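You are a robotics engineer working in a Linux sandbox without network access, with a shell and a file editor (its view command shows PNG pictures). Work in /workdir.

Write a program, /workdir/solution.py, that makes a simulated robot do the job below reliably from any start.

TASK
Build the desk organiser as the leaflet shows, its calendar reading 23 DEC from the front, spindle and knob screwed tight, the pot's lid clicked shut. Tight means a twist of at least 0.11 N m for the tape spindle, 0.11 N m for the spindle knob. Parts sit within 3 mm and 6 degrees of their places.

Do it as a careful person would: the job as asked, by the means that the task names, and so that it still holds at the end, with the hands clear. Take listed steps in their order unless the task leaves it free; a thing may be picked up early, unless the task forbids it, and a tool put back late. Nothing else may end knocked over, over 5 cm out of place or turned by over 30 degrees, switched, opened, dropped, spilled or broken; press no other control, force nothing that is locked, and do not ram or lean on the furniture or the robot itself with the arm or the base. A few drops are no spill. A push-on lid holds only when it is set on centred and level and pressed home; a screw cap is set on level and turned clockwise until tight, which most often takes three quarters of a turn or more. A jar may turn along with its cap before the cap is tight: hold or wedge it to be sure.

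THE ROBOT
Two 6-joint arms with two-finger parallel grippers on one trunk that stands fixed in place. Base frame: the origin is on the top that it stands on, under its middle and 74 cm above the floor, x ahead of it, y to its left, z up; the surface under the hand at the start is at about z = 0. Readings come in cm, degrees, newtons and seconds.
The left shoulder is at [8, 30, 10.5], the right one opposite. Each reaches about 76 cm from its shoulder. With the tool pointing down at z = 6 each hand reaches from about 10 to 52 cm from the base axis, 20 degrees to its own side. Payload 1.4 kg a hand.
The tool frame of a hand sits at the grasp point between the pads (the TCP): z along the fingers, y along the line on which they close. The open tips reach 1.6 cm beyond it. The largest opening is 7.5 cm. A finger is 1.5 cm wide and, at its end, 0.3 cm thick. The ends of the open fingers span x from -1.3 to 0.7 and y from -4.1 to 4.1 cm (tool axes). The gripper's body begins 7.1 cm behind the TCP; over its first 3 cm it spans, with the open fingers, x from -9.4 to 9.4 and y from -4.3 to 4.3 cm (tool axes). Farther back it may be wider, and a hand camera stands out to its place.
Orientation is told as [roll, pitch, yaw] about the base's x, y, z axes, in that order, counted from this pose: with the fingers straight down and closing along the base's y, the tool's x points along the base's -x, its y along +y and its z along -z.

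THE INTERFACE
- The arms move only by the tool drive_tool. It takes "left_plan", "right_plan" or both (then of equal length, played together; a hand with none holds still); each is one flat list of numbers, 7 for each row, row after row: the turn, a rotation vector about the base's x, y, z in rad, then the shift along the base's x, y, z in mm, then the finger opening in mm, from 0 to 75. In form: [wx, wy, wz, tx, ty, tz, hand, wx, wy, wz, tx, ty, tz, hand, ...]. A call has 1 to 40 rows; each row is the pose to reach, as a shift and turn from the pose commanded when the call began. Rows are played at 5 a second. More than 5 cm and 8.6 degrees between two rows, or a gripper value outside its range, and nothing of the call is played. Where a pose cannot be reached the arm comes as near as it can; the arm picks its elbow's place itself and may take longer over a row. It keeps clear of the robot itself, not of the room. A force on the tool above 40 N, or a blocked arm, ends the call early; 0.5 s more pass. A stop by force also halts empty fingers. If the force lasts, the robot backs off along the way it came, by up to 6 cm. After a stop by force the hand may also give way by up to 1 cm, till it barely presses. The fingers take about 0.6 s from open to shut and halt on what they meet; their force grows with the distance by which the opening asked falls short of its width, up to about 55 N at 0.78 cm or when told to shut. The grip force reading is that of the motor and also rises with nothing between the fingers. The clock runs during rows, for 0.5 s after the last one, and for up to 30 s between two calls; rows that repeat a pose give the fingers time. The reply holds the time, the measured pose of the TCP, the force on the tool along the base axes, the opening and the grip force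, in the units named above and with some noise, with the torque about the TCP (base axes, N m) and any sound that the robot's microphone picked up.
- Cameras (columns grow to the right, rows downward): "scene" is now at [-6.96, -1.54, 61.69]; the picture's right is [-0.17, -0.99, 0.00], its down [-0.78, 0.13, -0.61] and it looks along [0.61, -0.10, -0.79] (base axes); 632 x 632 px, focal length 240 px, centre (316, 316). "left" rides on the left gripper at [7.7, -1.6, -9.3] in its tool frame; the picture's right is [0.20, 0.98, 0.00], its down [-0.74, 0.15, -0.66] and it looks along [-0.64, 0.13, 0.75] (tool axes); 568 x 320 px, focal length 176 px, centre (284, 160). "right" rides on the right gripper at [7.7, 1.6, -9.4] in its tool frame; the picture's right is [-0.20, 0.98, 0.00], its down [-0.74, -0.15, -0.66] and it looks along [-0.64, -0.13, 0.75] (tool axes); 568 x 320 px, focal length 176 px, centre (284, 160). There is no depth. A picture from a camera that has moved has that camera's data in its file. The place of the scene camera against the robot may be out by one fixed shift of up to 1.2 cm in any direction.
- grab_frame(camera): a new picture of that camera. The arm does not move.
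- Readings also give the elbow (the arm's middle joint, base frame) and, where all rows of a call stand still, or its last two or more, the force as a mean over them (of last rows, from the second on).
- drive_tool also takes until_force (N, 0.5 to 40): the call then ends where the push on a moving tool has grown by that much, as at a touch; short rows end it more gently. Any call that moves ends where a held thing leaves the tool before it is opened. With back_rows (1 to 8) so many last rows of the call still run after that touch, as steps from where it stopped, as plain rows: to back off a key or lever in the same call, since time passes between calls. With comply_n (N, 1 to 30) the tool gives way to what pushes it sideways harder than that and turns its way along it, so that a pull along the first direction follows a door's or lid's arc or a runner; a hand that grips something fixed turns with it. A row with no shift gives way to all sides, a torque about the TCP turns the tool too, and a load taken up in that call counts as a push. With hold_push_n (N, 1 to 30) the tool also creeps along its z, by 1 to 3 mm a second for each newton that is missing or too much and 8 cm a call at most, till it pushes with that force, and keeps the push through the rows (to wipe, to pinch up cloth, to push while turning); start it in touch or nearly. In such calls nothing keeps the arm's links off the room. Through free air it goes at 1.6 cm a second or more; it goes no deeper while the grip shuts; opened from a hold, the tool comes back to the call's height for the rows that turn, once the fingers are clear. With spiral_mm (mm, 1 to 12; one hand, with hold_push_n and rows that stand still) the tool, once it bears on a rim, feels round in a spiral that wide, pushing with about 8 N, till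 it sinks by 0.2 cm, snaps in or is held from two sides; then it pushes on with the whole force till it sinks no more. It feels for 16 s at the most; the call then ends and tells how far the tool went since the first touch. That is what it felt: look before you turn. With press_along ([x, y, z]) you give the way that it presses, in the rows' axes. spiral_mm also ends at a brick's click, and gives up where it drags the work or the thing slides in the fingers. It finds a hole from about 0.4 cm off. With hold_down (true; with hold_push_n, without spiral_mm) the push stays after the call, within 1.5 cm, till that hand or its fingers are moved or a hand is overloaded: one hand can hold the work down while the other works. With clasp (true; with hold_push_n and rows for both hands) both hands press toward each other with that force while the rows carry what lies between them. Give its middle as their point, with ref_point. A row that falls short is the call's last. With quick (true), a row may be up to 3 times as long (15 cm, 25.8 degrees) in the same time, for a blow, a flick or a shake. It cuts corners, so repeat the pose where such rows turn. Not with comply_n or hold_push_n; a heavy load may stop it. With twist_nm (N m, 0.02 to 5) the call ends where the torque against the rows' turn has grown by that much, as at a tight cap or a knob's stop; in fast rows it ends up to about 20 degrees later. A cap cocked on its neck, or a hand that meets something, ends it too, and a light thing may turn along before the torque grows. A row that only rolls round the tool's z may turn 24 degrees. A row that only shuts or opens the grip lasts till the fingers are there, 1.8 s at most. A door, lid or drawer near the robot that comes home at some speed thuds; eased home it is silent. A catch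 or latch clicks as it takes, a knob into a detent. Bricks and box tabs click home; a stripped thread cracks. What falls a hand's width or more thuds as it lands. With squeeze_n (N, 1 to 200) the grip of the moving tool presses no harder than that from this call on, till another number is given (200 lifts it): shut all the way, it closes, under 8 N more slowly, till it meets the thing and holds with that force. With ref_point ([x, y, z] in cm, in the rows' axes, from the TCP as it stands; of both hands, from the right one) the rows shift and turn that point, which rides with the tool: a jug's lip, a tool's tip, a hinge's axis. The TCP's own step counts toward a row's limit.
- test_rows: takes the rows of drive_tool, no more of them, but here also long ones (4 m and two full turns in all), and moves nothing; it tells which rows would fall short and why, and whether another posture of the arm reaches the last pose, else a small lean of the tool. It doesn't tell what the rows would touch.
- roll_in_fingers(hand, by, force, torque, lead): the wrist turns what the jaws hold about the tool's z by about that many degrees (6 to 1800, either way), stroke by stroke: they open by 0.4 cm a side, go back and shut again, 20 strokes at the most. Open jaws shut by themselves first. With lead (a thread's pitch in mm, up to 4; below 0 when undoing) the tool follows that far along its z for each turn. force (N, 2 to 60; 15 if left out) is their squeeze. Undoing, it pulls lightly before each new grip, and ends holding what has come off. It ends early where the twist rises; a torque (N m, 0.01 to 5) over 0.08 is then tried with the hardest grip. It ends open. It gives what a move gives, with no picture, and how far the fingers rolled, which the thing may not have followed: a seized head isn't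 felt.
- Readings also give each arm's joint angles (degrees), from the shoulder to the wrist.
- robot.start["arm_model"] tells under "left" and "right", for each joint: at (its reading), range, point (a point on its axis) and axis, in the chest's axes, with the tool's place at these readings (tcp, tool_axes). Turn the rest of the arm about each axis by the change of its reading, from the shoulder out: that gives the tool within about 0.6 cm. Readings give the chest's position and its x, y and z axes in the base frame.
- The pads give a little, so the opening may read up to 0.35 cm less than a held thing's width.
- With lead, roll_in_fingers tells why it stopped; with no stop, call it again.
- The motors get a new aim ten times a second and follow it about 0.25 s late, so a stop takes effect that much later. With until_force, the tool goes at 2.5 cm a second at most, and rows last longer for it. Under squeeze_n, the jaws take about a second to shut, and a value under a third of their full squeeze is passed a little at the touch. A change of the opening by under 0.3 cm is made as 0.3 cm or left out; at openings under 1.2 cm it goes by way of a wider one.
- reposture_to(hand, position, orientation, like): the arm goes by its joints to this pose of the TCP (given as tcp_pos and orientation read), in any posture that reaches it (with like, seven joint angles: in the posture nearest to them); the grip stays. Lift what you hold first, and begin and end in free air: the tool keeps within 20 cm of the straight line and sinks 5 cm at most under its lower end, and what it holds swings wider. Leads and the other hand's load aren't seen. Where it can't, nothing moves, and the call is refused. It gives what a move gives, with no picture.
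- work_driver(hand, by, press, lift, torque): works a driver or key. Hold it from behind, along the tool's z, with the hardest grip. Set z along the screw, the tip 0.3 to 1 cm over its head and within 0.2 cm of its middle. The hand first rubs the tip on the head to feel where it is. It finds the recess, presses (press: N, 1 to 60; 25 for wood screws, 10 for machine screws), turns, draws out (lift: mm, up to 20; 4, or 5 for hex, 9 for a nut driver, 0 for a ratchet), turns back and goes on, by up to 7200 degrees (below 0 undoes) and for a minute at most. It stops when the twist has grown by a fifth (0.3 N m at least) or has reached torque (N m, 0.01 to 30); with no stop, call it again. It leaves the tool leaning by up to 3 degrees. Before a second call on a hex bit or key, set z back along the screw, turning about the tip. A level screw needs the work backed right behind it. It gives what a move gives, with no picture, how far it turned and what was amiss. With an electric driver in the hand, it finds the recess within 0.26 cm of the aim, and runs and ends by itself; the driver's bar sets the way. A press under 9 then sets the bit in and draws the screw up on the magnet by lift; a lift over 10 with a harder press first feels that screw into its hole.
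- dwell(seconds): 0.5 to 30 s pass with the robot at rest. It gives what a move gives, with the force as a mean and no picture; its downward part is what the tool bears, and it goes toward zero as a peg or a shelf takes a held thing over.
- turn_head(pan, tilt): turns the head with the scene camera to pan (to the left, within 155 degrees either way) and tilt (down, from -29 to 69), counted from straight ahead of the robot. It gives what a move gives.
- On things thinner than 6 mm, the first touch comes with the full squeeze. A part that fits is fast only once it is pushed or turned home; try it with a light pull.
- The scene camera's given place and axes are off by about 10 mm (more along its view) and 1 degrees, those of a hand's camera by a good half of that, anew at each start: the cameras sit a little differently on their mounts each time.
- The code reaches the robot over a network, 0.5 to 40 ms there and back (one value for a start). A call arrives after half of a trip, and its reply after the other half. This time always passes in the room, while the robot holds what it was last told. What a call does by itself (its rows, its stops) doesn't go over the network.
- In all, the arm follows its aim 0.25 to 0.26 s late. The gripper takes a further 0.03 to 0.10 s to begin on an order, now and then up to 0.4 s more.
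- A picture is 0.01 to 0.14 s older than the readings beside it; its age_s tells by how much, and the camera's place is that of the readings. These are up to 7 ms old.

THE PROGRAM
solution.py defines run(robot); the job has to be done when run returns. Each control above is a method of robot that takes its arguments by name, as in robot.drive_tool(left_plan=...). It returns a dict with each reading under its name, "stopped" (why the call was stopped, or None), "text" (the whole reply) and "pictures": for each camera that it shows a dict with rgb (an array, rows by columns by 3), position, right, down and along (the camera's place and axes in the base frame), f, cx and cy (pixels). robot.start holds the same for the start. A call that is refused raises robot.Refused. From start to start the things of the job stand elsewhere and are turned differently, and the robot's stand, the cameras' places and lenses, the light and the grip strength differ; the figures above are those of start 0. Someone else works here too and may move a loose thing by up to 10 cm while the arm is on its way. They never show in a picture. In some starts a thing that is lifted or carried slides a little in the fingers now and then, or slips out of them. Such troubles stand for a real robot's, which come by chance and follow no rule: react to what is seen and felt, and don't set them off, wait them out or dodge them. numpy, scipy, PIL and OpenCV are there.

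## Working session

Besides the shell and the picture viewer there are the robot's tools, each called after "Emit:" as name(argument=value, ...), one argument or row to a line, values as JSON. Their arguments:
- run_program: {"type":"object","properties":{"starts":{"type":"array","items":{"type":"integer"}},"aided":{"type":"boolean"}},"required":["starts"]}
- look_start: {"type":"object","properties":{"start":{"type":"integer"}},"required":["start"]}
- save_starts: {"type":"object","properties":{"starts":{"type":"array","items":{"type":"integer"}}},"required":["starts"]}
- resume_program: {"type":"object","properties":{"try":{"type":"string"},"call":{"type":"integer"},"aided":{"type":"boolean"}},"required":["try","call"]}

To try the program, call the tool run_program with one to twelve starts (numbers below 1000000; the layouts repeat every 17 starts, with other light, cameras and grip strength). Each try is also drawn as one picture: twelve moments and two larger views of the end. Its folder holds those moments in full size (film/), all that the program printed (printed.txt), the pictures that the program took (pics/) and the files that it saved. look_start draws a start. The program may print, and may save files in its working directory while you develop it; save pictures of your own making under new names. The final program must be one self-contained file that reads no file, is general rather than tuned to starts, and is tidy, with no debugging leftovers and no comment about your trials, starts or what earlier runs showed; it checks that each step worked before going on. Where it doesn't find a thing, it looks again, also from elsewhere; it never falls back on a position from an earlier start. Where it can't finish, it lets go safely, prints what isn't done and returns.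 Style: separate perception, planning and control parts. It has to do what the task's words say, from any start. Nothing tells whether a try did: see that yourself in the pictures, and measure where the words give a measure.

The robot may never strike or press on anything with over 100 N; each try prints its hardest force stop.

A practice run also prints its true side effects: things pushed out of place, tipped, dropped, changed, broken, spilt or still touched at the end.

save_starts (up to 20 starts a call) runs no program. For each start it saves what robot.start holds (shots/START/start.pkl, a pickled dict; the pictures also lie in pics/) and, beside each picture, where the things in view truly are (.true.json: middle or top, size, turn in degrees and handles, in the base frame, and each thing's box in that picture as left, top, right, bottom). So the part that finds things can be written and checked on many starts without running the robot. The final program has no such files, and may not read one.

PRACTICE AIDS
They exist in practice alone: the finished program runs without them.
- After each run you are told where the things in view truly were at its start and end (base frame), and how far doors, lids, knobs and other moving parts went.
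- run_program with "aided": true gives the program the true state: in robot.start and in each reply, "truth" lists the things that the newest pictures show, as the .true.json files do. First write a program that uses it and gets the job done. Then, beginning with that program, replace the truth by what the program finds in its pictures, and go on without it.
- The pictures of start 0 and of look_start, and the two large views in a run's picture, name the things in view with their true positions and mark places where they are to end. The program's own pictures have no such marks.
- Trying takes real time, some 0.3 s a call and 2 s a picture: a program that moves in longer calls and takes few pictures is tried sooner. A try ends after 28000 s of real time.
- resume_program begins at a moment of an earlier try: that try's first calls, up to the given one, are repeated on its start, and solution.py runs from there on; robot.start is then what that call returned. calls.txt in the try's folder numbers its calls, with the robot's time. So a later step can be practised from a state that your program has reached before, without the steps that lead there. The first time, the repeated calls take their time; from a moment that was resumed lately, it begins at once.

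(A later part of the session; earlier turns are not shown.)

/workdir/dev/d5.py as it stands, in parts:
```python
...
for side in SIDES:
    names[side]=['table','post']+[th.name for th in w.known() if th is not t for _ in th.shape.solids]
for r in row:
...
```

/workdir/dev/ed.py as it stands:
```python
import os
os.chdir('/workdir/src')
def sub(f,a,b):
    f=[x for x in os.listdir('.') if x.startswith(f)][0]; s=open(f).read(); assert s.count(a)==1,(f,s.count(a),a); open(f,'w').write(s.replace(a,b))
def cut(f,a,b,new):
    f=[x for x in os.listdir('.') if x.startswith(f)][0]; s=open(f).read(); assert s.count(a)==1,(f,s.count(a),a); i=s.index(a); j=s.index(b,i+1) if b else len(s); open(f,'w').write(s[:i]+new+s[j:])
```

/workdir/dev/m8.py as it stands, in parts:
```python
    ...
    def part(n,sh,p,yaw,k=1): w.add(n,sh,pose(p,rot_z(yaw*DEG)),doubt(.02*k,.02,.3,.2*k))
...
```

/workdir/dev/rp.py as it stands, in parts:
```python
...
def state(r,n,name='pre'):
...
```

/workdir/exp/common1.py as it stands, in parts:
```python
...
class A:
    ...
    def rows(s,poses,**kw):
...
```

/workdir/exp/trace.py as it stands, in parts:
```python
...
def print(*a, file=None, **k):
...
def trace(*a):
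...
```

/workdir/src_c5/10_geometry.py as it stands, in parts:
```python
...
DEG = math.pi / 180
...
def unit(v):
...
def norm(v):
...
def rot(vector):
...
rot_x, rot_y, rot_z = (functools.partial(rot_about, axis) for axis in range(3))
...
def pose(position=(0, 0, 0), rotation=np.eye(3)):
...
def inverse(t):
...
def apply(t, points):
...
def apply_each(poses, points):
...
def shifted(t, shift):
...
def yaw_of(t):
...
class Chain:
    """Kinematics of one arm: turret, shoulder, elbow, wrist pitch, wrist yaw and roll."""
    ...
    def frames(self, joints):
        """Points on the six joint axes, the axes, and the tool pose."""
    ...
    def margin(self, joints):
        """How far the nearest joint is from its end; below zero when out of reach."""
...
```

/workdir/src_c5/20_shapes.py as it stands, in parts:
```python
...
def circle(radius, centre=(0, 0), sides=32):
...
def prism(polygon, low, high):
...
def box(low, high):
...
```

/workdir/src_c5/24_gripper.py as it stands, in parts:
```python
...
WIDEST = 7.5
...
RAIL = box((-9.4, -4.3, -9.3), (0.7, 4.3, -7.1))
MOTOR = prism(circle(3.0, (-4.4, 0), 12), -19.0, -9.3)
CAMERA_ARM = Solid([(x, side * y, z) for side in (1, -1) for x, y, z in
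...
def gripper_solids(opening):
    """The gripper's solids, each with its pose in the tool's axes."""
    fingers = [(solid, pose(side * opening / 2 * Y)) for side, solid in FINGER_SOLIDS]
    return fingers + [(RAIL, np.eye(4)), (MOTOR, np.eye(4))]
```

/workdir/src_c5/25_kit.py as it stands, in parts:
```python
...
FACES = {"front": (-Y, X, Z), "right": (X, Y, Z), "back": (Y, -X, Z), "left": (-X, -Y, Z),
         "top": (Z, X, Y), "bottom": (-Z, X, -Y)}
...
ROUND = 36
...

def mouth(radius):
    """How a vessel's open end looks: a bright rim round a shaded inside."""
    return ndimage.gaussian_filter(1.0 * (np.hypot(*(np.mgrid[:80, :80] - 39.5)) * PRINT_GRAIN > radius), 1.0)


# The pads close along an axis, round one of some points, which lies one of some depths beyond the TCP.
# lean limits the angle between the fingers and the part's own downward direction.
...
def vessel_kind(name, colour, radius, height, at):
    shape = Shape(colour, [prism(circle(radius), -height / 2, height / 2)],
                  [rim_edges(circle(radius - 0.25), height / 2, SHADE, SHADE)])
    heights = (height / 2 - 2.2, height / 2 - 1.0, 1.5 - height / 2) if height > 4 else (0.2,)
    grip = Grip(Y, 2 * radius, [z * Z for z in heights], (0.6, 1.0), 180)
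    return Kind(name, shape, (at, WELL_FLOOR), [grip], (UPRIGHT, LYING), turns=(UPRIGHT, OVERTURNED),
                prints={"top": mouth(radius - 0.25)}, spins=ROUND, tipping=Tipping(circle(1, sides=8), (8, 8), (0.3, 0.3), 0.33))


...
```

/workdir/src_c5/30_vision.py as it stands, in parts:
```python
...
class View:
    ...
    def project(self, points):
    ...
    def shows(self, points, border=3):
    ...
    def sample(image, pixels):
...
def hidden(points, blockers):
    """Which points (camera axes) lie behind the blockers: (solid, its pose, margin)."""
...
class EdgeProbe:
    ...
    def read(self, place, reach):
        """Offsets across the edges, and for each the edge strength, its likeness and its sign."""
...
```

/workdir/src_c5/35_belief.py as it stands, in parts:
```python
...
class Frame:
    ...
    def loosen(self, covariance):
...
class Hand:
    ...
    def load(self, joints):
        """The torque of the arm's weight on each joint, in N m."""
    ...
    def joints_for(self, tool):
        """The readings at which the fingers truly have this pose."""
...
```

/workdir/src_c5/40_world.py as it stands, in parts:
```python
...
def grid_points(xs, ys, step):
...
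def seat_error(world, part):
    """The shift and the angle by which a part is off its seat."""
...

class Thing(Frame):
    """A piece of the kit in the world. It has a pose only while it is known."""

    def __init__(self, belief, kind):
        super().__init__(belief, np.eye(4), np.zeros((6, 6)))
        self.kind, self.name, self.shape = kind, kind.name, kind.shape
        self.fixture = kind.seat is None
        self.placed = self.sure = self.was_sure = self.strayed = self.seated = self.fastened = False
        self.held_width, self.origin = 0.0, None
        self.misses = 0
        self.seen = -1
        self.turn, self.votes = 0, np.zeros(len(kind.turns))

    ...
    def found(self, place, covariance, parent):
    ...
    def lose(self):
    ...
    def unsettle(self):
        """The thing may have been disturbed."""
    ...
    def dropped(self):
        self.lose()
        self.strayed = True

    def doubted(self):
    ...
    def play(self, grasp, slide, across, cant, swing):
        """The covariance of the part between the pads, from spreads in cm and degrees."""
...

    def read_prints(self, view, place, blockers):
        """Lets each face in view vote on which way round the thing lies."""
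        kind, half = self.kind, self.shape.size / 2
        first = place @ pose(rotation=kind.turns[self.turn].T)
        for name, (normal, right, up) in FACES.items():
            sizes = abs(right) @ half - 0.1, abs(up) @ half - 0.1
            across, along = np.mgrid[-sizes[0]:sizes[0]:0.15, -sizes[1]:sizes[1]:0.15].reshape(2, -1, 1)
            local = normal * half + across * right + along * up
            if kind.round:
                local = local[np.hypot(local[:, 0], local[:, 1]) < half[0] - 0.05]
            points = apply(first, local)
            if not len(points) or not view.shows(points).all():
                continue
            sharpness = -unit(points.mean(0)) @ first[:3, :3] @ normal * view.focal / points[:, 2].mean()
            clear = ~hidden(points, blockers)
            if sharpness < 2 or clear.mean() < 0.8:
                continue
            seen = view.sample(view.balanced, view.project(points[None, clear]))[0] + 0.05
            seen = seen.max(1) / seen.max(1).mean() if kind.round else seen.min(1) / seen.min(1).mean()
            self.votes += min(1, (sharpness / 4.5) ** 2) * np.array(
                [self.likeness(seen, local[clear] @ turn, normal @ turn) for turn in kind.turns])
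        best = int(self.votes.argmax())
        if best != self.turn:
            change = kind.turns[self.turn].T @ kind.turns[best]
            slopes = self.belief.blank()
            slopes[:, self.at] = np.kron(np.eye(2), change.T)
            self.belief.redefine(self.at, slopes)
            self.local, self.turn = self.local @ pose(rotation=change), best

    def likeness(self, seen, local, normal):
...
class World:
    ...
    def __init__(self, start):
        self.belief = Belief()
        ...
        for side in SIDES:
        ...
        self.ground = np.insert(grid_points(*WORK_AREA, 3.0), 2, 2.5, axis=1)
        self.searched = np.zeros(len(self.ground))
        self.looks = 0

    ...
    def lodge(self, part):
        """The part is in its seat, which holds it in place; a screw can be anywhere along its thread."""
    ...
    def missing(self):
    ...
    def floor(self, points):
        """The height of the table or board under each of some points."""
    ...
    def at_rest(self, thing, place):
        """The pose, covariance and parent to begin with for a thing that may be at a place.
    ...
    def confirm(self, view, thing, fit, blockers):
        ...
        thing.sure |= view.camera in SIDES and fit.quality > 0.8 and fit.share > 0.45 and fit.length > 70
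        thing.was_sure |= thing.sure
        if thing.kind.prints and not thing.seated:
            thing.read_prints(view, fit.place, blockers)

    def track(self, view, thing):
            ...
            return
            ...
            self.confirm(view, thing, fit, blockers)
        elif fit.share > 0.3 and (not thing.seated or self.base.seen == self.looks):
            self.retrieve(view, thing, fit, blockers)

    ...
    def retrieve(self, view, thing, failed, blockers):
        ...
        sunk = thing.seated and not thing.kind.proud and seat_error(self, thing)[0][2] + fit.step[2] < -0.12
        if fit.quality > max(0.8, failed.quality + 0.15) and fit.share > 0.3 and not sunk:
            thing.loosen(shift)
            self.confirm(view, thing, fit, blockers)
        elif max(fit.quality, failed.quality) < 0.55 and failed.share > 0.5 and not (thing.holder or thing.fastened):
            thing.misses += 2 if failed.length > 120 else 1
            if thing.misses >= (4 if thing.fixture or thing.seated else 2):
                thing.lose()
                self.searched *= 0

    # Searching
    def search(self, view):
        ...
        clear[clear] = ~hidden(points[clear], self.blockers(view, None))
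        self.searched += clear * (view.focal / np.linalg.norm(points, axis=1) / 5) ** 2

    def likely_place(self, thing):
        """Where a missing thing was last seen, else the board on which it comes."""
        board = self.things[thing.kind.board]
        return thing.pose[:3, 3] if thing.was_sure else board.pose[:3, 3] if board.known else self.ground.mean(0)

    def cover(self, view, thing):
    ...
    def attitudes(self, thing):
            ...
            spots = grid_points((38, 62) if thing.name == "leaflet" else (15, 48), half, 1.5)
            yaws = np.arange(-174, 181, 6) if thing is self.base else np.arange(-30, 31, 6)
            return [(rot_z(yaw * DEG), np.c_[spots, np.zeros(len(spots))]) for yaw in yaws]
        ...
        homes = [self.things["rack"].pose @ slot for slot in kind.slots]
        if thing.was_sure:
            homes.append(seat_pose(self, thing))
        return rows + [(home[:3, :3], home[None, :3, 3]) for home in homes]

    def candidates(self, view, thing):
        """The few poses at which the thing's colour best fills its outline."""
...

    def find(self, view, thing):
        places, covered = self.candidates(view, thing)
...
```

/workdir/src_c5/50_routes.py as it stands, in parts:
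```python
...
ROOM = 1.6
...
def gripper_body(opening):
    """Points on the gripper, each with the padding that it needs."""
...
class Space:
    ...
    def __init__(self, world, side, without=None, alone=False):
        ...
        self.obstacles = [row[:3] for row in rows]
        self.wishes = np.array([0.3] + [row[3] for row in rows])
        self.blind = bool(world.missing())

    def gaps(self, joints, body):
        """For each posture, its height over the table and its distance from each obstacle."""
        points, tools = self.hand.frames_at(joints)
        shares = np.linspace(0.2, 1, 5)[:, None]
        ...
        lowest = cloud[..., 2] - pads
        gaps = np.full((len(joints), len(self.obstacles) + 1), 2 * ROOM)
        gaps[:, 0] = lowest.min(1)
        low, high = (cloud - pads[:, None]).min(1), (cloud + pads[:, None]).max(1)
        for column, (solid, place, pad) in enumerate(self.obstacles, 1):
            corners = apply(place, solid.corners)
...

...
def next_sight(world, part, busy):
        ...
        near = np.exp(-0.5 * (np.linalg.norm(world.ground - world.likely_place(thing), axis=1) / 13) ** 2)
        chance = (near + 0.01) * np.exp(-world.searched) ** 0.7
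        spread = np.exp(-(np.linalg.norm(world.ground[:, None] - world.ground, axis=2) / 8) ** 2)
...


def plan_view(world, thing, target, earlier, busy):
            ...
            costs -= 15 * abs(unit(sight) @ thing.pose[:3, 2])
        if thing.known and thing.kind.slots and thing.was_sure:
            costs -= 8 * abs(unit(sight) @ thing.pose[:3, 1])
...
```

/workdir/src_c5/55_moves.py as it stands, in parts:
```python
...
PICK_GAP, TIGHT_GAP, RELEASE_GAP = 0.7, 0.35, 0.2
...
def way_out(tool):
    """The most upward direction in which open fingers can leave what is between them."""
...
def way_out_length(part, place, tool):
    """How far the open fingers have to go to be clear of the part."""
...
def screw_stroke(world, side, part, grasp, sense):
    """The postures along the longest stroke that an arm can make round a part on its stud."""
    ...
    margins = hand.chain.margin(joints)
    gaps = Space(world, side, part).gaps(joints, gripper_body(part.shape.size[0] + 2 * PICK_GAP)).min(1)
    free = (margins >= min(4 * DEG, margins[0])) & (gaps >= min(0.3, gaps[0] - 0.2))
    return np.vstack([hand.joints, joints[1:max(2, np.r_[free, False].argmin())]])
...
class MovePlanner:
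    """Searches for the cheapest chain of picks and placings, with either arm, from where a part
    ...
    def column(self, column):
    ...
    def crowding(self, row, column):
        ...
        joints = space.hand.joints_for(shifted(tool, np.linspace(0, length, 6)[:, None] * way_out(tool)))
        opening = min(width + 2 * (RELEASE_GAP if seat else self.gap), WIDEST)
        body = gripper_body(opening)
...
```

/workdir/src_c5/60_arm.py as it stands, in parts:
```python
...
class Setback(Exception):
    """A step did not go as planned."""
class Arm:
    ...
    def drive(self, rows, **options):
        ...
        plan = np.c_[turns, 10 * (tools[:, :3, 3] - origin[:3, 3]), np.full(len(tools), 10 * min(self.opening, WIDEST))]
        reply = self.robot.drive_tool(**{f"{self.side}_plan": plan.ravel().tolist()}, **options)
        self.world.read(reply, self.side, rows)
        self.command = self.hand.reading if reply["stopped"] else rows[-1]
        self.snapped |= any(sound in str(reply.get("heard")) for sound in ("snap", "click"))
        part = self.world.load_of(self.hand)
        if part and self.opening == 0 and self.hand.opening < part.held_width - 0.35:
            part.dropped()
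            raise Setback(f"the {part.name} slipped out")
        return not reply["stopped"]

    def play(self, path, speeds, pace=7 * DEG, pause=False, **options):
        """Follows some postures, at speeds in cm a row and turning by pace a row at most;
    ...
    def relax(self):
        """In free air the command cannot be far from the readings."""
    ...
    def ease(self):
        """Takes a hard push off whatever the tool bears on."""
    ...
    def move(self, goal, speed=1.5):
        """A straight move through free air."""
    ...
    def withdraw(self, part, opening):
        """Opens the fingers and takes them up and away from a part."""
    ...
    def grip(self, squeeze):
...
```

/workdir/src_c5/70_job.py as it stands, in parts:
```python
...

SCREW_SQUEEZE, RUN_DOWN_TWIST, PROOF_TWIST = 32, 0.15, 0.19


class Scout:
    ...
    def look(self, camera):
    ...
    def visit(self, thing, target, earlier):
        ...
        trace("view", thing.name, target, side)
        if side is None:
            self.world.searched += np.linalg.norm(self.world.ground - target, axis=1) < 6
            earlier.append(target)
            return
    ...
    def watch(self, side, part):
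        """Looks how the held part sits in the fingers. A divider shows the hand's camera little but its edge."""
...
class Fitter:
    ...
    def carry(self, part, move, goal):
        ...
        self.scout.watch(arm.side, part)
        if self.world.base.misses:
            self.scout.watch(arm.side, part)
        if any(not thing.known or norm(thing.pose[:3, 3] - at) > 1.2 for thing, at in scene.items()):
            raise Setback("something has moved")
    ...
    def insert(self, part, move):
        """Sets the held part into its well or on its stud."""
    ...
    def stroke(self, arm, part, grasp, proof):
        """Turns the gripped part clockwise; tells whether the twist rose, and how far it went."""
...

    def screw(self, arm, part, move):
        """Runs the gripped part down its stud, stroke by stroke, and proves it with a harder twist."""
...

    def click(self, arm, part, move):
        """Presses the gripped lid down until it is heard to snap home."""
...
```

```bash
cd /workdir/dev; cat > /tmp/e1.py <<'E'
import sys; sys.path.insert(0,'/workdir/dev')
from ed import *
# gripper
sub('24','''MOTOR = prism(''','''CARRIAGE = box((-9.4, -4.3, -7.1), (0.7, 4.3, -6.2))
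MOTOR = prism(''')
sub('24','''    return fingers + [(RAIL, np.eye(4)), (MOTOR, np.eye(4))]''','''    return fingers + [(solid, np.eye(4)) for solid in (CARRIAGE, RAIL, MOTOR)]''')
# vessels
cut('25','def mouth(radius)','# The pads close along','')
sub('25','''                prints={"top": mouth(radius - 0.25)}, spins=ROUND, tipping=''','''                spins=ROUND, tipping=''')
cut('40','    def read_prints(self','        best = int(self.votes.argmax())','''    def face_samples(self):
        """Each telling face's normal and points on it: two rings on a vessel's end, a grid on a block."""
        half = self.shape.size / 2
        for normal, right, up in FACES.values():
            if not self.kind.round:
                width, height = abs(right) @ half - 0.1, abs(up) @ half - 0.1
                yield normal, normal * half + grid_points((-width, width), (-height, height), 0.15) @ [right, up]
            elif normal @ Z:
                yield normal, normal * half + np.vstack([circle(half[0] - 0.12), circle(half[0] - 0.9)]) @ [right, up]

    def read_faces(self, view, place, blockers):
        """Lets each face in view vote on which way round the thing lies."""
        kind = self.kind
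        first = place @ pose(rotation=kind.turns[self.turn].T)
        for normal, local in self.face_samples():
            points = apply(first, local)
            sharpness = -unit(points.mean(0)) @ first[:3, :3] @ normal * view.focal / points[:, 2].mean()
            if sharpness < 2 or not view.shows(points).all():
                continue
            clear = ~hidden(points, blockers)
            if clear.mean() < 0.8:
                continue
            seen = view.sample(view.balanced, view.project(points[None]))[0] + 0.05
            if kind.round:
                votes = [0.75 * openness(*seen.max(1).reshape(2, -1)) * (normal @ turn)[2] for turn in kind.turns]
            else:
                grey = seen[clear].min(1) / seen[clear].min(1).mean()
                votes = [self.likeness(grey, local[clear] @ turn, normal @ turn) for turn in kind.turns]
            self.votes += min(1, (sharpness / 4.5) ** 2) * np.array(votes)
''')
sub('40','''class Thing(Frame):''','''def openness(rim, inside):
    """1 for a vessel's mouth, whose rim is brighter than its inside nearly all round, and -1 for its bottom."""
    return np.clip(np.percentile(np.log(rim / inside), 20) / 0.3 - 1, -1, 1)


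class Thing(Frame):''')
sub('40','''        if thing.kind.prints and not thing.seated:
            thing.read_prints(view, fit.place, blockers)''','''        if len(thing.kind.turns) > 1 and not thing.seated:
            thing.read_faces(view, fit.place, blockers)''')
# last seen, searched
sub('40','''        self.placed = self.sure = self.was_sure = self.strayed = self.seated = self.fastened = False
        self.held_width, self.origin = 0.0, None
''','''        self.placed = self.sure = self.strayed = self.seated = self.fastened = False
        self.held_width, self.origin = 0.0, None
        self.last_seen, self.searched = None, 0.0
''')
sub('40','''        self.lose()
        self.strayed = True
''','''        self.lose()
        self.strayed, self.last_seen = True, self.pose[:3, 3]
''')
sub('40','''        thing.was_sure |= thing.sure
''','''        if thing.sure:
            thing.last_seen, thing.searched = thing.pose[:3, 3], 0.0
''')
sub('40','''        self.searched = np.zeros(len(self.ground))
''','')
sub('40','''                thing.lose()
                self.searched *= 0
''','''                thing.lose()
''')
sub('40','''        self.searched += clear * (view.focal / np.linalg.norm(points, axis=1) / 5) ** 2
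''','''        for thing in self.missing():
            thing.searched += clear * (view.focal / np.linalg.norm(points, axis=1) / 5) ** 2
''')
sub('40','''        board = self.things[thing.kind.board]
        return thing.pose[:3, 3] if thing.was_sure else board.pose[:3, 3] if board.known else self.ground.mean(0)
''','''        if thing.last_seen is not None:
            return thing.last_seen
        board = self.things[thing.kind.board]
        return board.pose[:3, 3] if board.known and not thing.fixture else self.ground.mean(0)
''')
sub('40','''        if thing.was_sure:
            homes''','''        if thing.last_seen is not None:
            homes''')
sub('50','''thing.kind.slots and thing.was_sure:''','''thing.kind.slots and thing.last_seen is not None:''')
sub('50','''(near + 0.01) * np.exp(-world.searched) ** 0.7''','''(near + 0.01) / (1 + thing.searched) ** 2''')
sub('70','''        if side is None:
            self.world.searched += np.linalg.norm(self.world.ground - target, axis=1) < 6
            earlier''','''        thing.searched += 3.0 * (np.linalg.norm(self.world.ground - target, axis=1) < 6)
        if side is None:
            earlier''')
# base
sub('40','''        elif fit.share > 0.3 and (not thing.seated''','''        elif (fit.share > 0.3 or thing is self.base and fit.length > 300) and (not thing.seated''')
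sub('40','''        if fit.quality > max(0.8, failed.quality + 0.15) and fit.share > 0.3 and not sunk:
            thing.loosen(shift)
            self.confirm(view, thing, fit, blockers)
        elif max(fit.quality, failed.quality) < 0.55 and failed.share > 0.5 and not (thing.holder or thing.fastened):
''','''        plain_view = failed.share > 0.5 or thing is self.base and failed.length > 300
        if fit.quality > max(0.8, failed.quality + 0.15) and fit.share > 0.3 and not sunk:
            thing.loosen(shift)
            self.confirm(view, thing, fit, blockers)
        elif max(fit.quality, failed.quality) < 0.55 and plain_view and not (thing.holder or thing.fastened):
''')
sub('40','''np.arange(-174, 181, 6) if''','''np.arange(-90, 90, 6) if''')
cut('40','    def find(self, view, thing):',None,'''    def variants(self, thing, place):
        """Other poses with much the same outline: the base turned about, or a part that leans on a board's edge."""
        if thing is self.base:
            return [place @ pose(rotation=rot_z(math.pi))]
        corners = thing.shape.corners @ place[:3, :3].T
        floors = self.floor(place[:3, 3] + corners)
        if thing.fixture or np.ptp(floors) < 0.3:
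            return []
        uphill = unit((floors - floors.mean()) @ corners * [1, 1, 0])
        tilt = rot(np.cross(uphill, Z) * math.asin(min(np.ptp(floors) / np.ptp(corners @ uphill) / 0.75, 0.7)))
        return [pose((*place[:2, 3], floors.min() - (corners @ tilt[2]).min()), tilt @ place[:3, :3])]

    def find(self, view, thing):
        """Fits a missing thing at each likely pose, and takes the best fit if it is convincing."""
        places, covered = self.candidates(view, thing)
        needed, best = 0.85 if thing is self.base else 0.7, None
        for place in places + [other for place in places for other in self.variants(thing, place)]:
            estimate = self.at_rest(thing, place)
            thing.found(*estimate)
            blockers = self.blockers(view, thing)
            fit = self.fit(view, thing, thing.shape, blockers)
            thing.placed = False
            fill = view.fill(thing.kind.key_colour, apply(fit.place, thing.kind.key_corners), covered)
            merit = fit.quality + 0.5 * fill
            if fit.quality > needed and fit.share > 0.4 and fill > 0.3 and (best is None or merit > best[0]):
                best = merit, estimate, fit, blockers
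        if best:
            thing.found(*best[1])
            self.confirm(view, thing, *best[2:])
''')
sub('70','''        if self.world.base.misses:
            self.scout.watch(arm.side, part)
        if any(not thing.known''','''        if self.world.base.misses:
            self.scout.look("scene")
        if self.world.base.misses or any(not thing.known''')
# own arm
sub('50','''        self.wishes = np.array([0.3] + [row[3] for row in rows])
        self.blind = bool(world.missing())

    def gaps(self, joints, body):
        """For each posture, its height over the table and its distance from each obstacle."""
''','''        self.wishes = np.array([0.3, 0.3] + [row[3] for row in rows])
        self.blind = bool(world.missing())
        self.camera = world.mounts[side][:3, 3] + (0.6, 0, -0.6)

    def own_gap(self, joints):
        """How far the camera keeps from its own upper arm, and the palm from the shoulder."""
        points, _, tools = self.hand.chain.frames(joints)
        camera, palm = (apply_each(tools, np.array([self.camera, (-1, 0, -6)])) - points[:, [1]]).swapaxes(0, 1)
        along = unit(points[:, 2] - points[:, 1])
        beside = camera - along * (camera * along).sum(1, keepdims=True).clip(0, Chain.UPPER)
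        return np.minimum(np.linalg.norm(beside, axis=1) - 6.6, np.linalg.norm(palm, axis=1) - 11.7)

    def gaps(self, joints, body):
        """For each posture, its distance from the table, from its own arm and from each obstacle."""
''')
sub('50','''        gaps = np.full((len(joints), len(self.obstacles) + 1), 2 * ROOM)
        gaps[:, 0] = lowest.min(1)
''','''        gaps = np.full((len(joints), len(self.wishes)), 2 * ROOM)
        gaps[:, 0], gaps[:, 1] = lowest.min(1), self.own_gap(joints)
''')
sub('50','enumerate(self.obstacles, 1)','enumerate(self.obstacles, 2)')
sub('55','''min(width + 2 * (RELEASE_GAP if seat else self.gap), WIDEST)''','''min(width + (RELEASE_GAP if seat else 2 * self.gap), WIDEST)''')
# arm
sub('60','''        reply = self.robot.drive_tool(**{f"{self.side}_plan": plan.ravel().tolist()}, **options)
        self.world.read(reply, self.side, rows)
        self.command = self.hand.reading if reply["stopped"] else rows[-1]
''','''        try:
            reply = self.robot.drive_tool(**{f"{self.side}_plan": plan.ravel().tolist()}, **options)
        except self.robot.Refused as refusal:
            self.relax()
            raise Setback(f"a move was refused: {refusal}") from refusal
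        self.world.read(reply, self.side, rows)
        short = "out of reach" in reply["text"]
        self.command = self.hand.reading if reply["stopped"] or short else rows[-1]
''')
sub('60','''            raise Setback(f"the {part.name} slipped out")
''','''            raise Setback(f"the {part.name} slipped out")
        if short:
            raise Setback("the arm fell short")
''')
E
python3 /tmp/e1.py; cd /workdir; grep -n "out of reach" runs/01[2-6]*/log.txt | cut -c1-260 | head -20; python3 - <<'E'
import pickle
L=pickle.load(open('/workdir/runs/016_start24/log.pkl','rb'))
print(L[55][2]['text'])
S=pickle.load(open('/workdir/runs/016_start24/snap%s.pkl'%sorted(__import__('glob').glob('/workdir/runs/016_start24/snap*'))[0][-8:-4],'rb')); print({k:v[:3,3] for k,v in S['world']['mounts'].items()})
E
```

```text
clock: 157.1
left_tcp_pos: [26.18, 44.15, 17.06]
left_orientation: [-0.1, -8.5, 35.0]
left_wrist_force: [0.4, 0.1, 0.2]
left_torque: [0.04, 0.03, -0.02]
left_opening: 7.5
left_gripper_force: 0.1
left_joint angles: [-35.2, -3.0, 0.0, 96.2, 78.3, 89.8, -0.2]
left_elbow: [6.5, 30.38, 36.91]
right_tcp_pos: [21.18, -28.74, 6.07]
right_orientation: [-1.5, 0.1, 14.6]
right_wrist_force: [-0.6, 0.3, 0.2]
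right_torque: [-0.12, -0.05, 0.04]
right_opening: 2.45
right_gripper_force: 29.0
right_joint angles: [8.2, -15.4, 0.0, 132.6, 62.7, 91.5, -6.4]
right_elbow: [1.09, -30.71, 36.02]
right hand out of reach, approached as far as the arm can: row 16 (row 16: the arm would meet the robot's body; short by 0.2 cm and 7.0 degrees)
right joints allow a turn about the tool's z of: [140.0, -120.0]
chest position: [-0.02, 0.0, 10.5]
chest axes: [[1.0, 0.0, 0.0], [0.0, 1.0, 0.0], [0.0, 0.0, 1.0]]
head pan, tilt: [-14.2, 52.6]
{'left': array([ 7.80896985, -1.74283246, -9.40278283]), 'right': array([ 7.71586707,  1.60506249, -9.3852954 ])}
```

```bash
cd /workdir/dev; cat > /tmp/e2.py <<'E'
import sys; sys.path.insert(0,'/workdir/dev')
from ed import *
sub('55','''gripper_body(part.shape.size[0] + 2 * PICK_GAP)).min(1)
    free = (margins >= min(4 * DEG, margins[0])) & (gaps >= min(0.3, gaps[0] - 0.2))''','''gripper_body(part.shape.size[0] + 2 * PICK_GAP))
    free = (margins >= min(4 * DEG, margins[0])) & (gaps >= np.minimum(0.3, gaps[0] - 0.2)).all(1)''')
cut('70','    def screw(self, arm, part, move):','    def click(self','''    def run_down(self, arm, part, move):
        """Turns the gripped part down its stud, stroke by stroke, and proves it with a harder twist."""
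        grasp, proof = inverse(part.pose) @ arm.hand.pose, False
        self.world.lodge(part)
        for _ in range(MOST_STROKES):
            stiff = self.stroke(arm, part, grasp, proof)
            if proof and stiff:
                part.fastened = True
                return
            grasp, proof, arm.opening = move.grasp, stiff, move.opening
            back = screw_stroke(self.world, arm.side, part, grasp, 1)
            arm.play(back[:14] if proof else back, 4.0, 24 * DEG, pause=True, quick=True)
            arm.relax()
            self.scout.look(arm.side)
            trace("stroke", part.seen == self.world.looks, seat_error(self.world, part)[0], self.world.base.pose[:3, 3], yaw_of(self.world.base.pose) / DEG)
            arm.grip(SCREW_SQUEEZE)
            if abs(arm.hand.opening - move.width) > 0.4:
                part.unsettle()
                raise Setback(f"the {part.name} is not on its stud")

    def screw(self, arm, part, move):
        arm.ease()
        try:
            self.run_down(arm, part, move)
        finally:
            arm.withdraw(part, move.opening)
            self.scout.look(arm.side)
        trace("screwed", part.seen == self.world.looks, seat_error(self.world, part)[0], seat_error(self.world, part)[1] / DEG)

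''')
sub('70','''PROOF_TWIST = 32, 0.15, 0.19
''','''PROOF_TWIST = 32, 0.15, 0.19
MOST_STROKES = 30
''')
E
python3 /tmp/e2.py; cd /workdir/dev; sed -i "s/\['table','post'\]/['table','own','post']/" d5.py; sed -i 's/read_prints/read_faces/' vs.py; cat t1.py | head -20; export OMP_NUM_THREADS=1; (python3 p3.py 016_start23 016_start24 016_start19 016_start25 016_start28 > /tmp/a.txt 2>&1 &  python3 p3.py 016_start29 016_start30 016_start31 016_start32 016_start33 016_start35 > /tmp/b.txt 2>&1; wait); cat /tmp/a.txt /tmp/b.txt
```

```text
from lib import *
import time
NAME={'organiser base':'base','month bar':'month bar','clip pot':'pot','clip pot lid':'lid','tape spindle':'spindle'}
def compare(w,tr):
    o=[]
    for t in w.things.values():
        if not t.known: o.append(t.name+':MISSING'); continue
        key={'base':'base','divider':'divider','cup':'cup','cube':'cube','bar':'bar','pot':'clip pot','roll':'roll','lid':'lid','spindle':'spindle'}.get(t.name.split()[-1])
        c=[x for x in tr if key and x['name'].endswith(key)]
        if not c: continue
        b=w.base.pose; tb=tr[0]; G=pose(tb['centre'][:2]+[0],rot_z(tb['yaw']*DEG))@inverse(b)
        d=min(norm((apply(G,t.pose[:3,3])-x['centre'])[:2]) for x in c)
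        if d>.7: o.append('%s:%.1f%s'%(t.name,d,t.pose[:3,3].round(1)))
        if not t.legible and 'cube' in t.name+'' or (not t.legible and 'bar' in t.name): o.append(t.name+':illegible')
    return ' '.join(o)
def show(w,v,k=2):
    a=up((255*(v.rgb/255.)**.75).astype('u1'),k); C=w.cameras[v.camera].pose
    for t in w.known():
        Zp=inverse(C)@t.pose; pr=EdgeProbe(v,t.shape,Zp,C[2,:3],w.blockers(v,t))
        for x,y in v.project(apply(Zp,pr.local)): cv2.circle(a,(int((x+.5)*k*4),int((y+.5)*k*4)),3,(0,255,0) if t.seen==w.looks else (255,0,0),-1,cv2.LINE_AA,2)
016_start23 teal divider l15>15 (-1,0)x1; orange divider l8>8 (-1,0)x1; yellow divider l8>8 (-1,0)x1; white divider l0>0 (-1,0)x1; teal cube l15>15 (-1,-1)x3; orange cube l0>0 r0>0 (1,1)x3; month bar l15>15 (-1,-1)x2; pot r0>0 (1,0)x3; teal cup r0>0 (1,0)x3; orange cup r16>30 (1,0)x3; yellow cup r7>7 (1,0)x3
016_start24 teal divider l15>15 (-1,0)x1; orange divider l8>7 (-1,0)x1; yellow divider l0>0 (-1,0)x1; white divider l0>0 (-1,0)x1; teal cube l15>15 (-1,-1)x3; orange cube l0>0 r15>15 (0,1)x3; month bar l7>7 (-1,-1)x3; pot r0>0 (1,0)x3; teal cup r0>0 (1,0)x3; orange cup r0>0 (1,0)x3; yellow cup r0>0 (1,0)x3
016_start19 teal divider l15>15 (-1,0)x1; orange divider l8>8 (-1,0)x1; yellow divider l0>0 (-1,0)x1; white divider l0>0 (-1,0)x2; teal cube l0>0 (-1,-1)x3; orange cube l1>0 r0>0 (1,1)x3 4s; month bar l16>15 (1,-1)x3; pot r0>0 (1,0)x3; teal cup r0>0 (1,0)x3; orange cup r0>0 (1,0)x3; yellow cup r0>0 (1,0)x3
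016_start25 teal divider l15>15 (-1,0)x1; orange divider l8>8 (-1,0)x1; yellow divider l7>8 (-1,0)x1; white divider l7>8 (1,0)x2; teal cube l15>15 (-1,-1)x3; orange cube l0>0 r0>0 (1,1)x3 4s; month bar l14>15 (1,-1)x3; pot r0>0 (1,0)x3; teal cup r15>15 (1,0)x3; orange cup r15>30 (1,0)x3; yellow cup r1>0 (1,0)x3
016_start28 teal divider l22>23 (-1,0)x1; orange divider l15>15 (-1,0)x1; yellow divider l7>8 (-1,0)x1; white divider l0>0 (-1,0)x1; teal cube l15>15 (-1,1)x3; orange cube l0>0 r0>0 (1,1)x3 4s; month bar l15>15 (1,-1)x3; pot r0>0 (1,0)x3; teal cup r8>7 (1,0)x3; orange cup r23>22 (1,0)x3; yellow cup r0>0 (1,0)x3
016_start29 teal divider l15>15 (-1,0)x1; orange divider l7>8 (-1,0)x1; yellow divider l0>0 (-1,0)x1; white divider l0>0 (-1,0)x1; teal cube l15>15 (-1,-1)x3; orange cube l0>0 r0>0 (1,1)x3; month bar l15>15 (1,-1)x3; pot r0>0 (1,0)x3; teal cup r0>0 (1,0)x3; orange cup r22>22 (1,0)x3; yellow cup r1>15 (1,0)x3
016_start30 teal divider l15>15 (-1,0)x1; orange divider l15>15 (-1,0)x2; yellow divider l7>8 (-1,0)x1; white divider l0>0 (-1,0)x1; teal cube l8>7 (-1,1)x3; orange cube l0>0 r0>0 (1,1)x3; month bar l14>15 (1,-1)x3; pot r0>0 (1,0)x3; teal cup r0>0 (1,0)x3; orange cup r15>15 (1,0)x3; yellow cup r0>0 (1,0)x3
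016_start31 knob NO PLAN [ 28.3 -63.2   0.7] 4s; teal divider l23>22 (-1,0)x1; orange divider l15>15 (-1,0)x1; yellow divider l7>7 (-1,0)x1; white divider l7>7 (-1,0)x2; teal cube r30>30 (1,1)x3; orange cube l1>0 r0>0 (0,1)x3; month bar NO PLAN [24.2 17.8  3.1]; pot r7>8 (1,1)x3; teal cup r0>0 (1,0)x3; orange cup r12>23 (1,0)x3; yellow cup r0>0 (1,0)x3
016_start32 knob r9>15 r0>0; teal divider l15>15 (-1,0)x1; orange divider l8>8 (-1,0)x1; yellow divider l0>0 (-1,0)x1; white divider l7>8 (1,0)x2; teal cube l0>0 (0,-1)x3; orange cube l0>0 r15>15 (0,1)x3; month bar l15>15 (1,-1)x3; pot r0>0 (1,0)x3; teal cup r1>0 (1,0)x3; orange cup r8>7 (1,0)x3; yellow cup r0>0 (1,0)x3
016_start33 teal divider l22>23 (-1,0)x1; orange divider l15>15 (-1,0)x1; yellow divider l7>8 (-1,0)x1; white divider l7>8 (1,0)x2; teal cube l15>15 (-1,-1)x3; orange cube l0>0 r15>15 (0,1)x3; month bar l15>15 (1,-1)x3; pot r0>0 (1,0)x3; teal cup r7>7 (1,0)x3; orange cup r0>0 (1,0)x3; yellow cup r3>15 (1,0)x3
016_start35 teal divider l15>15 (-1,0)x1; orange divider l8>8 (-1,0)x1; yellow divider l0>0 (-1,0)x1; white divider l8>8 (1,0)x2; teal cube l1>0 r45>45 (-1,1)x3 4s; orange cube l1>0 r0>0 (1,1)x3; month bar l16>15 (1,-1)x3; pot r0>0 (1,0)x3; teal cup NO PLAN [ 51.8 -56.7   2.4]; orange cup r0>0 (1,0)x3; yellow cup r12>8 (1,0)x3
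```

```bash
cd /workdir/dev; cat d4.py; grep -n "MOVE\|SETBACK" ../runs/016_start31/log.txt | cut -c1-170
```

```text
from rp import *
run,n,name=sys.argv[1],int(sys.argv[2]),sys.argv[3]
w=state(run,n); cam,p=picture(run,n); w.see(cam,p); t=w.things[name]
print([x.name for x in w.known() if not (x.sure or x.fixture)], t.pose[:3,3].round(2), t.pose[:3,:3].round(2).tolist(),t.votes.round(1))
for gap in (0.7,0.35):
    P=MovePlanner(w,t,gap); print('src',np.isfinite(P.costs[P.roles=='source']).sum(),'seat',np.isfinite(P.costs[P.roles=='seat']).sum())
    t0=time.time(); m=P.first_move(); print(m and (m.side,desc(t.pose@m.grasp),m.spot is None),time.time()-t0,len(P.exact),len(P.places))
    for role in ('source','seat','spot'):
        e=[P.costs[x] for x in P.exact if P.roles[x[0]]==role]; print(role,len(e),np.isfinite(e).sum(), np.round(sorted(e)[:3],1))
    c,ch=P.cheapest(); print(c)
    for a,col,b in ch: s,g,_=P.column(col); print(s,desc(P.places[a]@g),desc(P.places[b]@g),P.costs[a,col].round(1),P.costs[b,col].round(1),(a,col) in P.exact,(b,col) in P.exact)
57:MOVE call 69 cpu 14 spindle right [ 30.2 -53.2   4.6] lean0 yaw-130 -> [ 26.2 -31.4   5.8] lean0 yaw-1 seat
168:MOVE call 189 cpu 28 pink roll right [ 20.8 -67.8   1.8] lean1 yaw-100 -> [ 25.2 -31.7   3.9] lean0 yaw-4 seat
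197:MOVE call 213 cpu 31 green roll right [ 23.2 -40.2   2.9] lean0 yaw-10 -> [ 25.2 -31.7   5.6] lean0 yaw-53 seat
208:  SETBACK something has moved
241:MOVE call 231 cpu 38 green roll right [  5.7 -55.7  16.9] lean8 yaw-90 -> [ 24.9 -31.4   5.6] lean0 yaw-13 seat
258:MOVE call 242 cpu 40 blue roll right [ 19.1 -51.1   2.9] lean1 yaw-110 -> [ 25.  -31.4   7.1] lean0 yaw-23 seat
281:MOVE call 258 cpu 42 knob right [ 28.1 -63.    2.8] lean8 yaw-89 -> [ 13.4 -58.7   2. ] lean23 yaw-150 spot
293:MOVE call 270 cpu 42 knob right [ 13.1 -59.1   1.9] lean0 yaw-110 -> [ 25.  -31.4   8.9] lean0 yaw37 seat
349:MOVE call 328 cpu 46 teal divider left [29.3 30.8  8.9] lean23 yaw88 -> [34.6 -9.1  9.2] lean22 yaw-95 seat
416:MOVE call 391 cpu 50 orange divider left [40.4 30.6  7.4] lean7 yaw89 -> [31.3 -8.9  7.8] lean7 yaw-94 seat
429:  SETBACK the orange divider has slid in the fingers
430:MOVE call 401 cpu 51 orange divider left [31.1 -8.7 11.1] lean13 yaw-94 -> [31.2 -8.8  8.3] lean8 yaw-94 seat
454:MOVE call 418 cpu 52 yellow divider left [23.5 31.   5.9] lean0 yaw89 -> [28.1 -8.7  6.3] lean0 yaw-94 seat
484:MOVE call 441 cpu 54 white divider left [34.7 30.7  4.4] lean7 yaw89 -> [24.9 -8.4  4.8] lean7 yaw-94 seat
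516:MOVE call 466 cpu 55 teal cube left [15.8 14.2  2.6] lean14 yaw34 -> [ 27.3 -16.1   4. ] lean15 yaw-94 seat
540:MOVE call 488 cpu 60 orange cube left [31.1 17.8  4.2] lean1 yaw-1 -> [19.   4.   2.6] lean0 yaw-15 spot
551:MOVE call 499 cpu 60 orange cube right [18.9  4.1  2.5] lean0 yaw-15 -> [ 27.1 -20.3   4.1] lean0 yaw-94 seat
577:MOVE call 520 cpu 63 month bar left [23.7 18.4  4.7] lean15 yaw-91 -> [ 23.7 -17.6   3.8] lean15 yaw-94 seat
602:MOVE call 540 cpu 66 pot right [ 30.3 -40.7   3.4] lean5 yaw80 -> [ 24.9 -25.6   4.2] lean0 yaw66 seat
626:MOVE call 560 cpu 68 lid right [ 30.  -46.8   3.9] lean2 yaw-130 -> [ 24.9 -25.5   6.9] lean0 yaw36 seat
647:MOVE call 576 cpu 69 teal cup right [ 37.8 -50.1   8.2] lean0 yaw70 -> [ 32.8 -18.    8.8] lean0 yaw126 seat
670:MOVE call 593 cpu 71 orange cup right [ 38.4 -65.    6.3] lean12 yaw-71 -> [ 32.3 -24.4   7.2] lean23 yaw66 seat
693:MOVE call 610 cpu 73 yellow cup right [ 41.3 -38.4   5.1] lean0 yaw80 -> [ 31.9 -30.4   5.8] lean0 yaw-84 seat
```

```bash
cd /workdir/dev; export OMP_NUM_THREADS=1; ls ../runs/016_start31/pre05[01]*.pkl ../runs/016_start31/pre025*.pkl | xargs -n1 basename | tr '\n' ' '; python3 d4.py 016_start31 520 "month bar"; python3 d4.py 016_start31 258 knob; python3 d4.py 016_start23 364 "month bar"; python3 - <<'E'
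from rp import *
w=state('016_start31',69,'snap')
for n in ('knob','month bar','teal cube','orange cube'):
    t=w.things[n]; print(n,t.sure,t.legible,t.votes.round(1)[:4],t.pose.round(2)[:3].tolist())
w=state('016_start31',520,'snap')
for n in ('month bar',):
    t=w.things[n]; print(n,t.sure,t.legible,t.votes.round(1),t.pose.round(2)[:3].tolist())
w=state('016_start31',258,'snap')
for n in ('knob',):
    t=w.things[n]; print(n,t.sure,t.legible,t.votes.round(1),t.pose.round(2)[:3].tolist())
E
```

```text
pre0251.pkl pre0256.pkl pre0258.pkl pre0502.pkl pre0510.pkl pre0512.pkl pre0518.pkl [] [23.66 17.97  3.05] [[-0.02, 1.0, 0.01], [-1.0, -0.02, 0.0], [0.0, -0.01, 1.0]] [18.3 14.3 12.6 13.4 12.7 33.7 12.2 14. ]
src 40 seat 36
('left', '[23.7 18.4  4.7] lean 15 yaw -91', True) 0.1408061981201172 28 2
source 14 12 [0.9 1.2 1.4]
seat 14 2 [8.2 9.2 inf]
spot 0 0 []
15.104580932935528
left [23.7 18.4  4.7] lean 15 yaw -91 [ 23.7 -17.6   3.8] lean 15 yaw -94 0.9 8.2 True True
src 40 seat 36
('left', '[23.7 18.4  4.7] lean 15 yaw -91', True) 0.11944079399108887 28 2
source 14 12 [1.3 1.4 1.4]
seat 14 2 [8.2 9.2 inf]
spot 0 0 []
15.479580932935528
left [23.7 18.4  4.7] lean 15 yaw -91 [ 23.7 -17.6   3.8] lean 15 yaw -94 1.3 8.2 True True
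[] [ 28.14 -62.85   1.51] [[1.0, -0.04, -0.03], [0.02, 0.87, -0.5], [0.05, 0.5, 0.87]] [-0.]
src 56 seat 50
('right', '[ 28.1 -63.    2.8] lean  8 yaw -89', False) 0.1416325569152832 23 360
source 1 1 [0.9]
seat 12 12 [0.3 0.3 0.3]
spot 10 6 [0.1 0.5 0.9]
14.536137945547047
right [ 28.1 -63.    2.8] lean  8 yaw -89 [ 13.4 -58.7   2. ] lean 23 yaw-150 0.9 1.3 True True
right [ 13.  -59.    1.8] lean  0 yaw-150 [ 25.  -31.4   8.9] lean  0 yaw  27 0.1 0.3 True True
src 56 seat 50
('right', '[ 28.1 -63.    2.8] lean  8 yaw -89', False) 0.12392616271972656 23 360
source 1 1 [0.9]
seat 12 12 [0.3 0.3 0.3]
spot 10 6 [0.1 0.3 0.5]
14.535944319940139
right [ 28.1 -63.    2.8] lean  8 yaw -89 [ 13.4 -58.7   2. ] lean 23 yaw-150 0.9 1.3 True True
right [ 13.  -59.    1.8] lean  0 yaw-150 [ 25.  -31.4   8.9] lean  0 yaw  27 0.1 0.3 True True
[] [22.17 18.39  3.06] [[0.01, 1.0, 0.01], [-1.0, 0.01, -0.0], [-0.0, -0.01, 1.0]] [5.6 4.9 4.4 4.1 4.3 8.  4.3 4.8]
src 40 seat 38
('left', '[22.2 18.8  4.7] lean 15 yaw -90', True) 1.1959185600280762 86 1154
source 15 13 [0.1 0.9 1.1]
seat 38 9 [ 9.   9.7 10.3]
spot 33 15 [0.1 0.1 0.1]
19.067955148732416
left [22.2 18.8  4.7] lean 15 yaw -90 [ 23.4 -17.9   3.8] lean 15 yaw -88 0.9 12.2 True True
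src 40 seat 38
('left', '[22.2 18.8  4.7] lean 15 yaw -90', True) 1.2350072860717773 105 1154
source 19 17 [0.5 0.6 0.6]
seat 38 9 [ 9.   9.7 10.3]
spot 48 21 [0.5 0.5 0.5]
19.067955148732416
left [22.2 18.8  4.7] lean 15 yaw -90 [ 23.4 -17.9   3.8] lean 15 yaw -88 0.9 12.2 True True
knob False True [-0.] [[1.0, -0.0, 0.06, 28.27], [-0.0, 1.0, 0.08, -63.23], [-0.06, -0.08, 1.0, 0.75]]
month bar False True [3.9 2.8 2.2 2.4] [[-0.03, 1.0, 0.01, 24.17], [-1.0, -0.03, 0.0, 17.77], [0.0, -0.01, 1.0, 3.07]]
teal cube True False [16.6 10.6 -0.2  1.8] [[0.83, -0.56, 0.01, 16.53], [0.56, 0.83, 0.0, 14.1], [-0.01, 0.0, 1.0, 1.79]]
orange cube False True [1.9 0.7 1.4 9.4] [[1.0, 0.03, 0.01, 31.64], [-0.03, 1.0, 0.01, 17.54], [-0.01, -0.01, 1.0, 3.38]]
month bar True True [18.3 14.3 12.6 13.4 12.7 33.7 12.2 14. ] [[-0.02, 1.0, 0.01, 23.66], [-1.0, -0.02, 0.0, 17.97], [0.0, -0.01, 1.0, 3.05]]
knob True True [-0.] [[1.0, -0.04, -0.03, 28.14], [0.02, 0.87, -0.5, -62.85], [0.05, 0.5, 0.87, 1.51]]
```

```bash
cd /workdir/dev; export OMP_NUM_THREADS=1; cat > d6.py <<'E'
from rp import *
import re
for d in sorted(glob.glob('/workdir/runs/%s*'%sys.argv[1])):
    run=d.split('/')[-1]; L=open(d+'/log.txt').read(); line=run
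    for name in ('month bar','orange cube','teal cube','white divider','pot','orange cup'):
        m=re.findall(r'MOVE call (\d+) cpu \d+ '+name,L)
        if not m: continue
        w=state(run,int(m[0]),'snap'); t=w.things[name]; P=MovePlanner(w,t,0.7); best=[]
        for r in np.nonzero(P.roles=='seat')[0][::1 if not t.kind.round else 3]:
          for c in np.nonzero(np.isfinite(P.costs[r]))[0]:
            if P.costs[r,c]>4: continue
            side,grasp,width=P.column(c); space=P.spaces[side]; place=P.places[r]; tool=place@grasp
            length=max(way_out_length(t,place,tool),t.kind.entry+2)
            joints=space.hand.joints_for(shifted(tool,np.linspace(0,length,6)[:,None]*way_out(tool)))
            if space.hand.chain.margin(joints).min()<DEG/2: continue
            best.append(round(float(space.gaps(joints,gripper_body(width+RELEASE_GAP)).min()),2))
        line+=' %s %s'%(name,sorted(best)[::-1][:3])
    print(line,flush=True)
E
python3 d6.py 016
```

```text
016_start19 month bar [0.1, 0.1, 0.09] orange cube [1.48, 1.15, 0.95] teal cube [1.49, 1.37, 1.01] white divider [1.13, 1.13, 1.02] pot [0.55, 0.55, 0.46] orange cup [2.24, 2.24, 2.24]
016_start23 orange cube [1.5, 1.21, 1.15] teal cube [1.65, 1.57, 1.49] white divider [1.15, 1.15, 1.04]
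016_start24
016_start25 month bar [0.1, 0.1, 0.1] orange cube [0.93, 0.72, 0.67] teal cube [1.44, 0.99, 0.97] white divider [1.15, 1.15, 1.04] pot [0.55, 0.55, 0.46] orange cup [2.29, 2.29, 2.29]
016_start27
016_start28 month bar [0.14, 0.14, 0.14] orange cube [1.48, 1.15, 0.9] teal cube [1.49, 1.37, 1.01] white divider [1.14, 1.14, 1.03] pot [0.55, 0.55, 0.46] orange cup [2.29, 2.29, 2.29]
016_start29 month bar [0.08, 0.08, 0.08] orange cube [1.48, 1.15, 0.9] teal cube [1.57, 1.49, 1.43] white divider [1.15, 1.14, 1.04] pot [0.55, 0.55, 0.46] orange cup [2.25, 2.25, 2.25]
016_start30 month bar [0.12, 0.12, 0.12] orange cube [1.48, 1.19, 1.15] teal cube [1.65, 1.57, 1.49] white divider [1.14, 1.14, 1.03] pot [0.55, 0.55, 0.46] orange cup [2.27, 2.27, 2.27]
016_start31 month bar [0.1, 0.1, 0.1] orange cube [1.45, 1.15, 0.93] teal cube [1.57, 1.49, 1.45] white divider [1.14, 1.14, 1.03] pot [0.55, 0.55, 0.46] orange cup [2.27, 2.27, 2.27]
016_start32 month bar [0.07, 0.07, 0.07] orange cube [1.48, 1.15, 0.89] teal cube [1.49, 1.46, 1.01] white divider [1.15, 1.15, 1.04] pot [0.55, 0.55, 0.46] orange cup [2.23, 2.23, 2.23]
016_start33 month bar [0.06, 0.06, 0.06] orange cube [0.91, 0.7, 0.69] teal cube [1.39, 0.97, 0.96] white divider [1.14, 1.13, 1.03] pot [0.55, 0.55, 0.46] orange cup [2.25, 2.25, 2.25]
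016_start35 month bar [0.1, 0.1, 0.1] orange cube [1.48, 1.19, 1.15] teal cube [1.57, 1.49, 1.38] white divider [1.14, 1.14, 1.03] pot [0.55, 0.55, 0.47]
```

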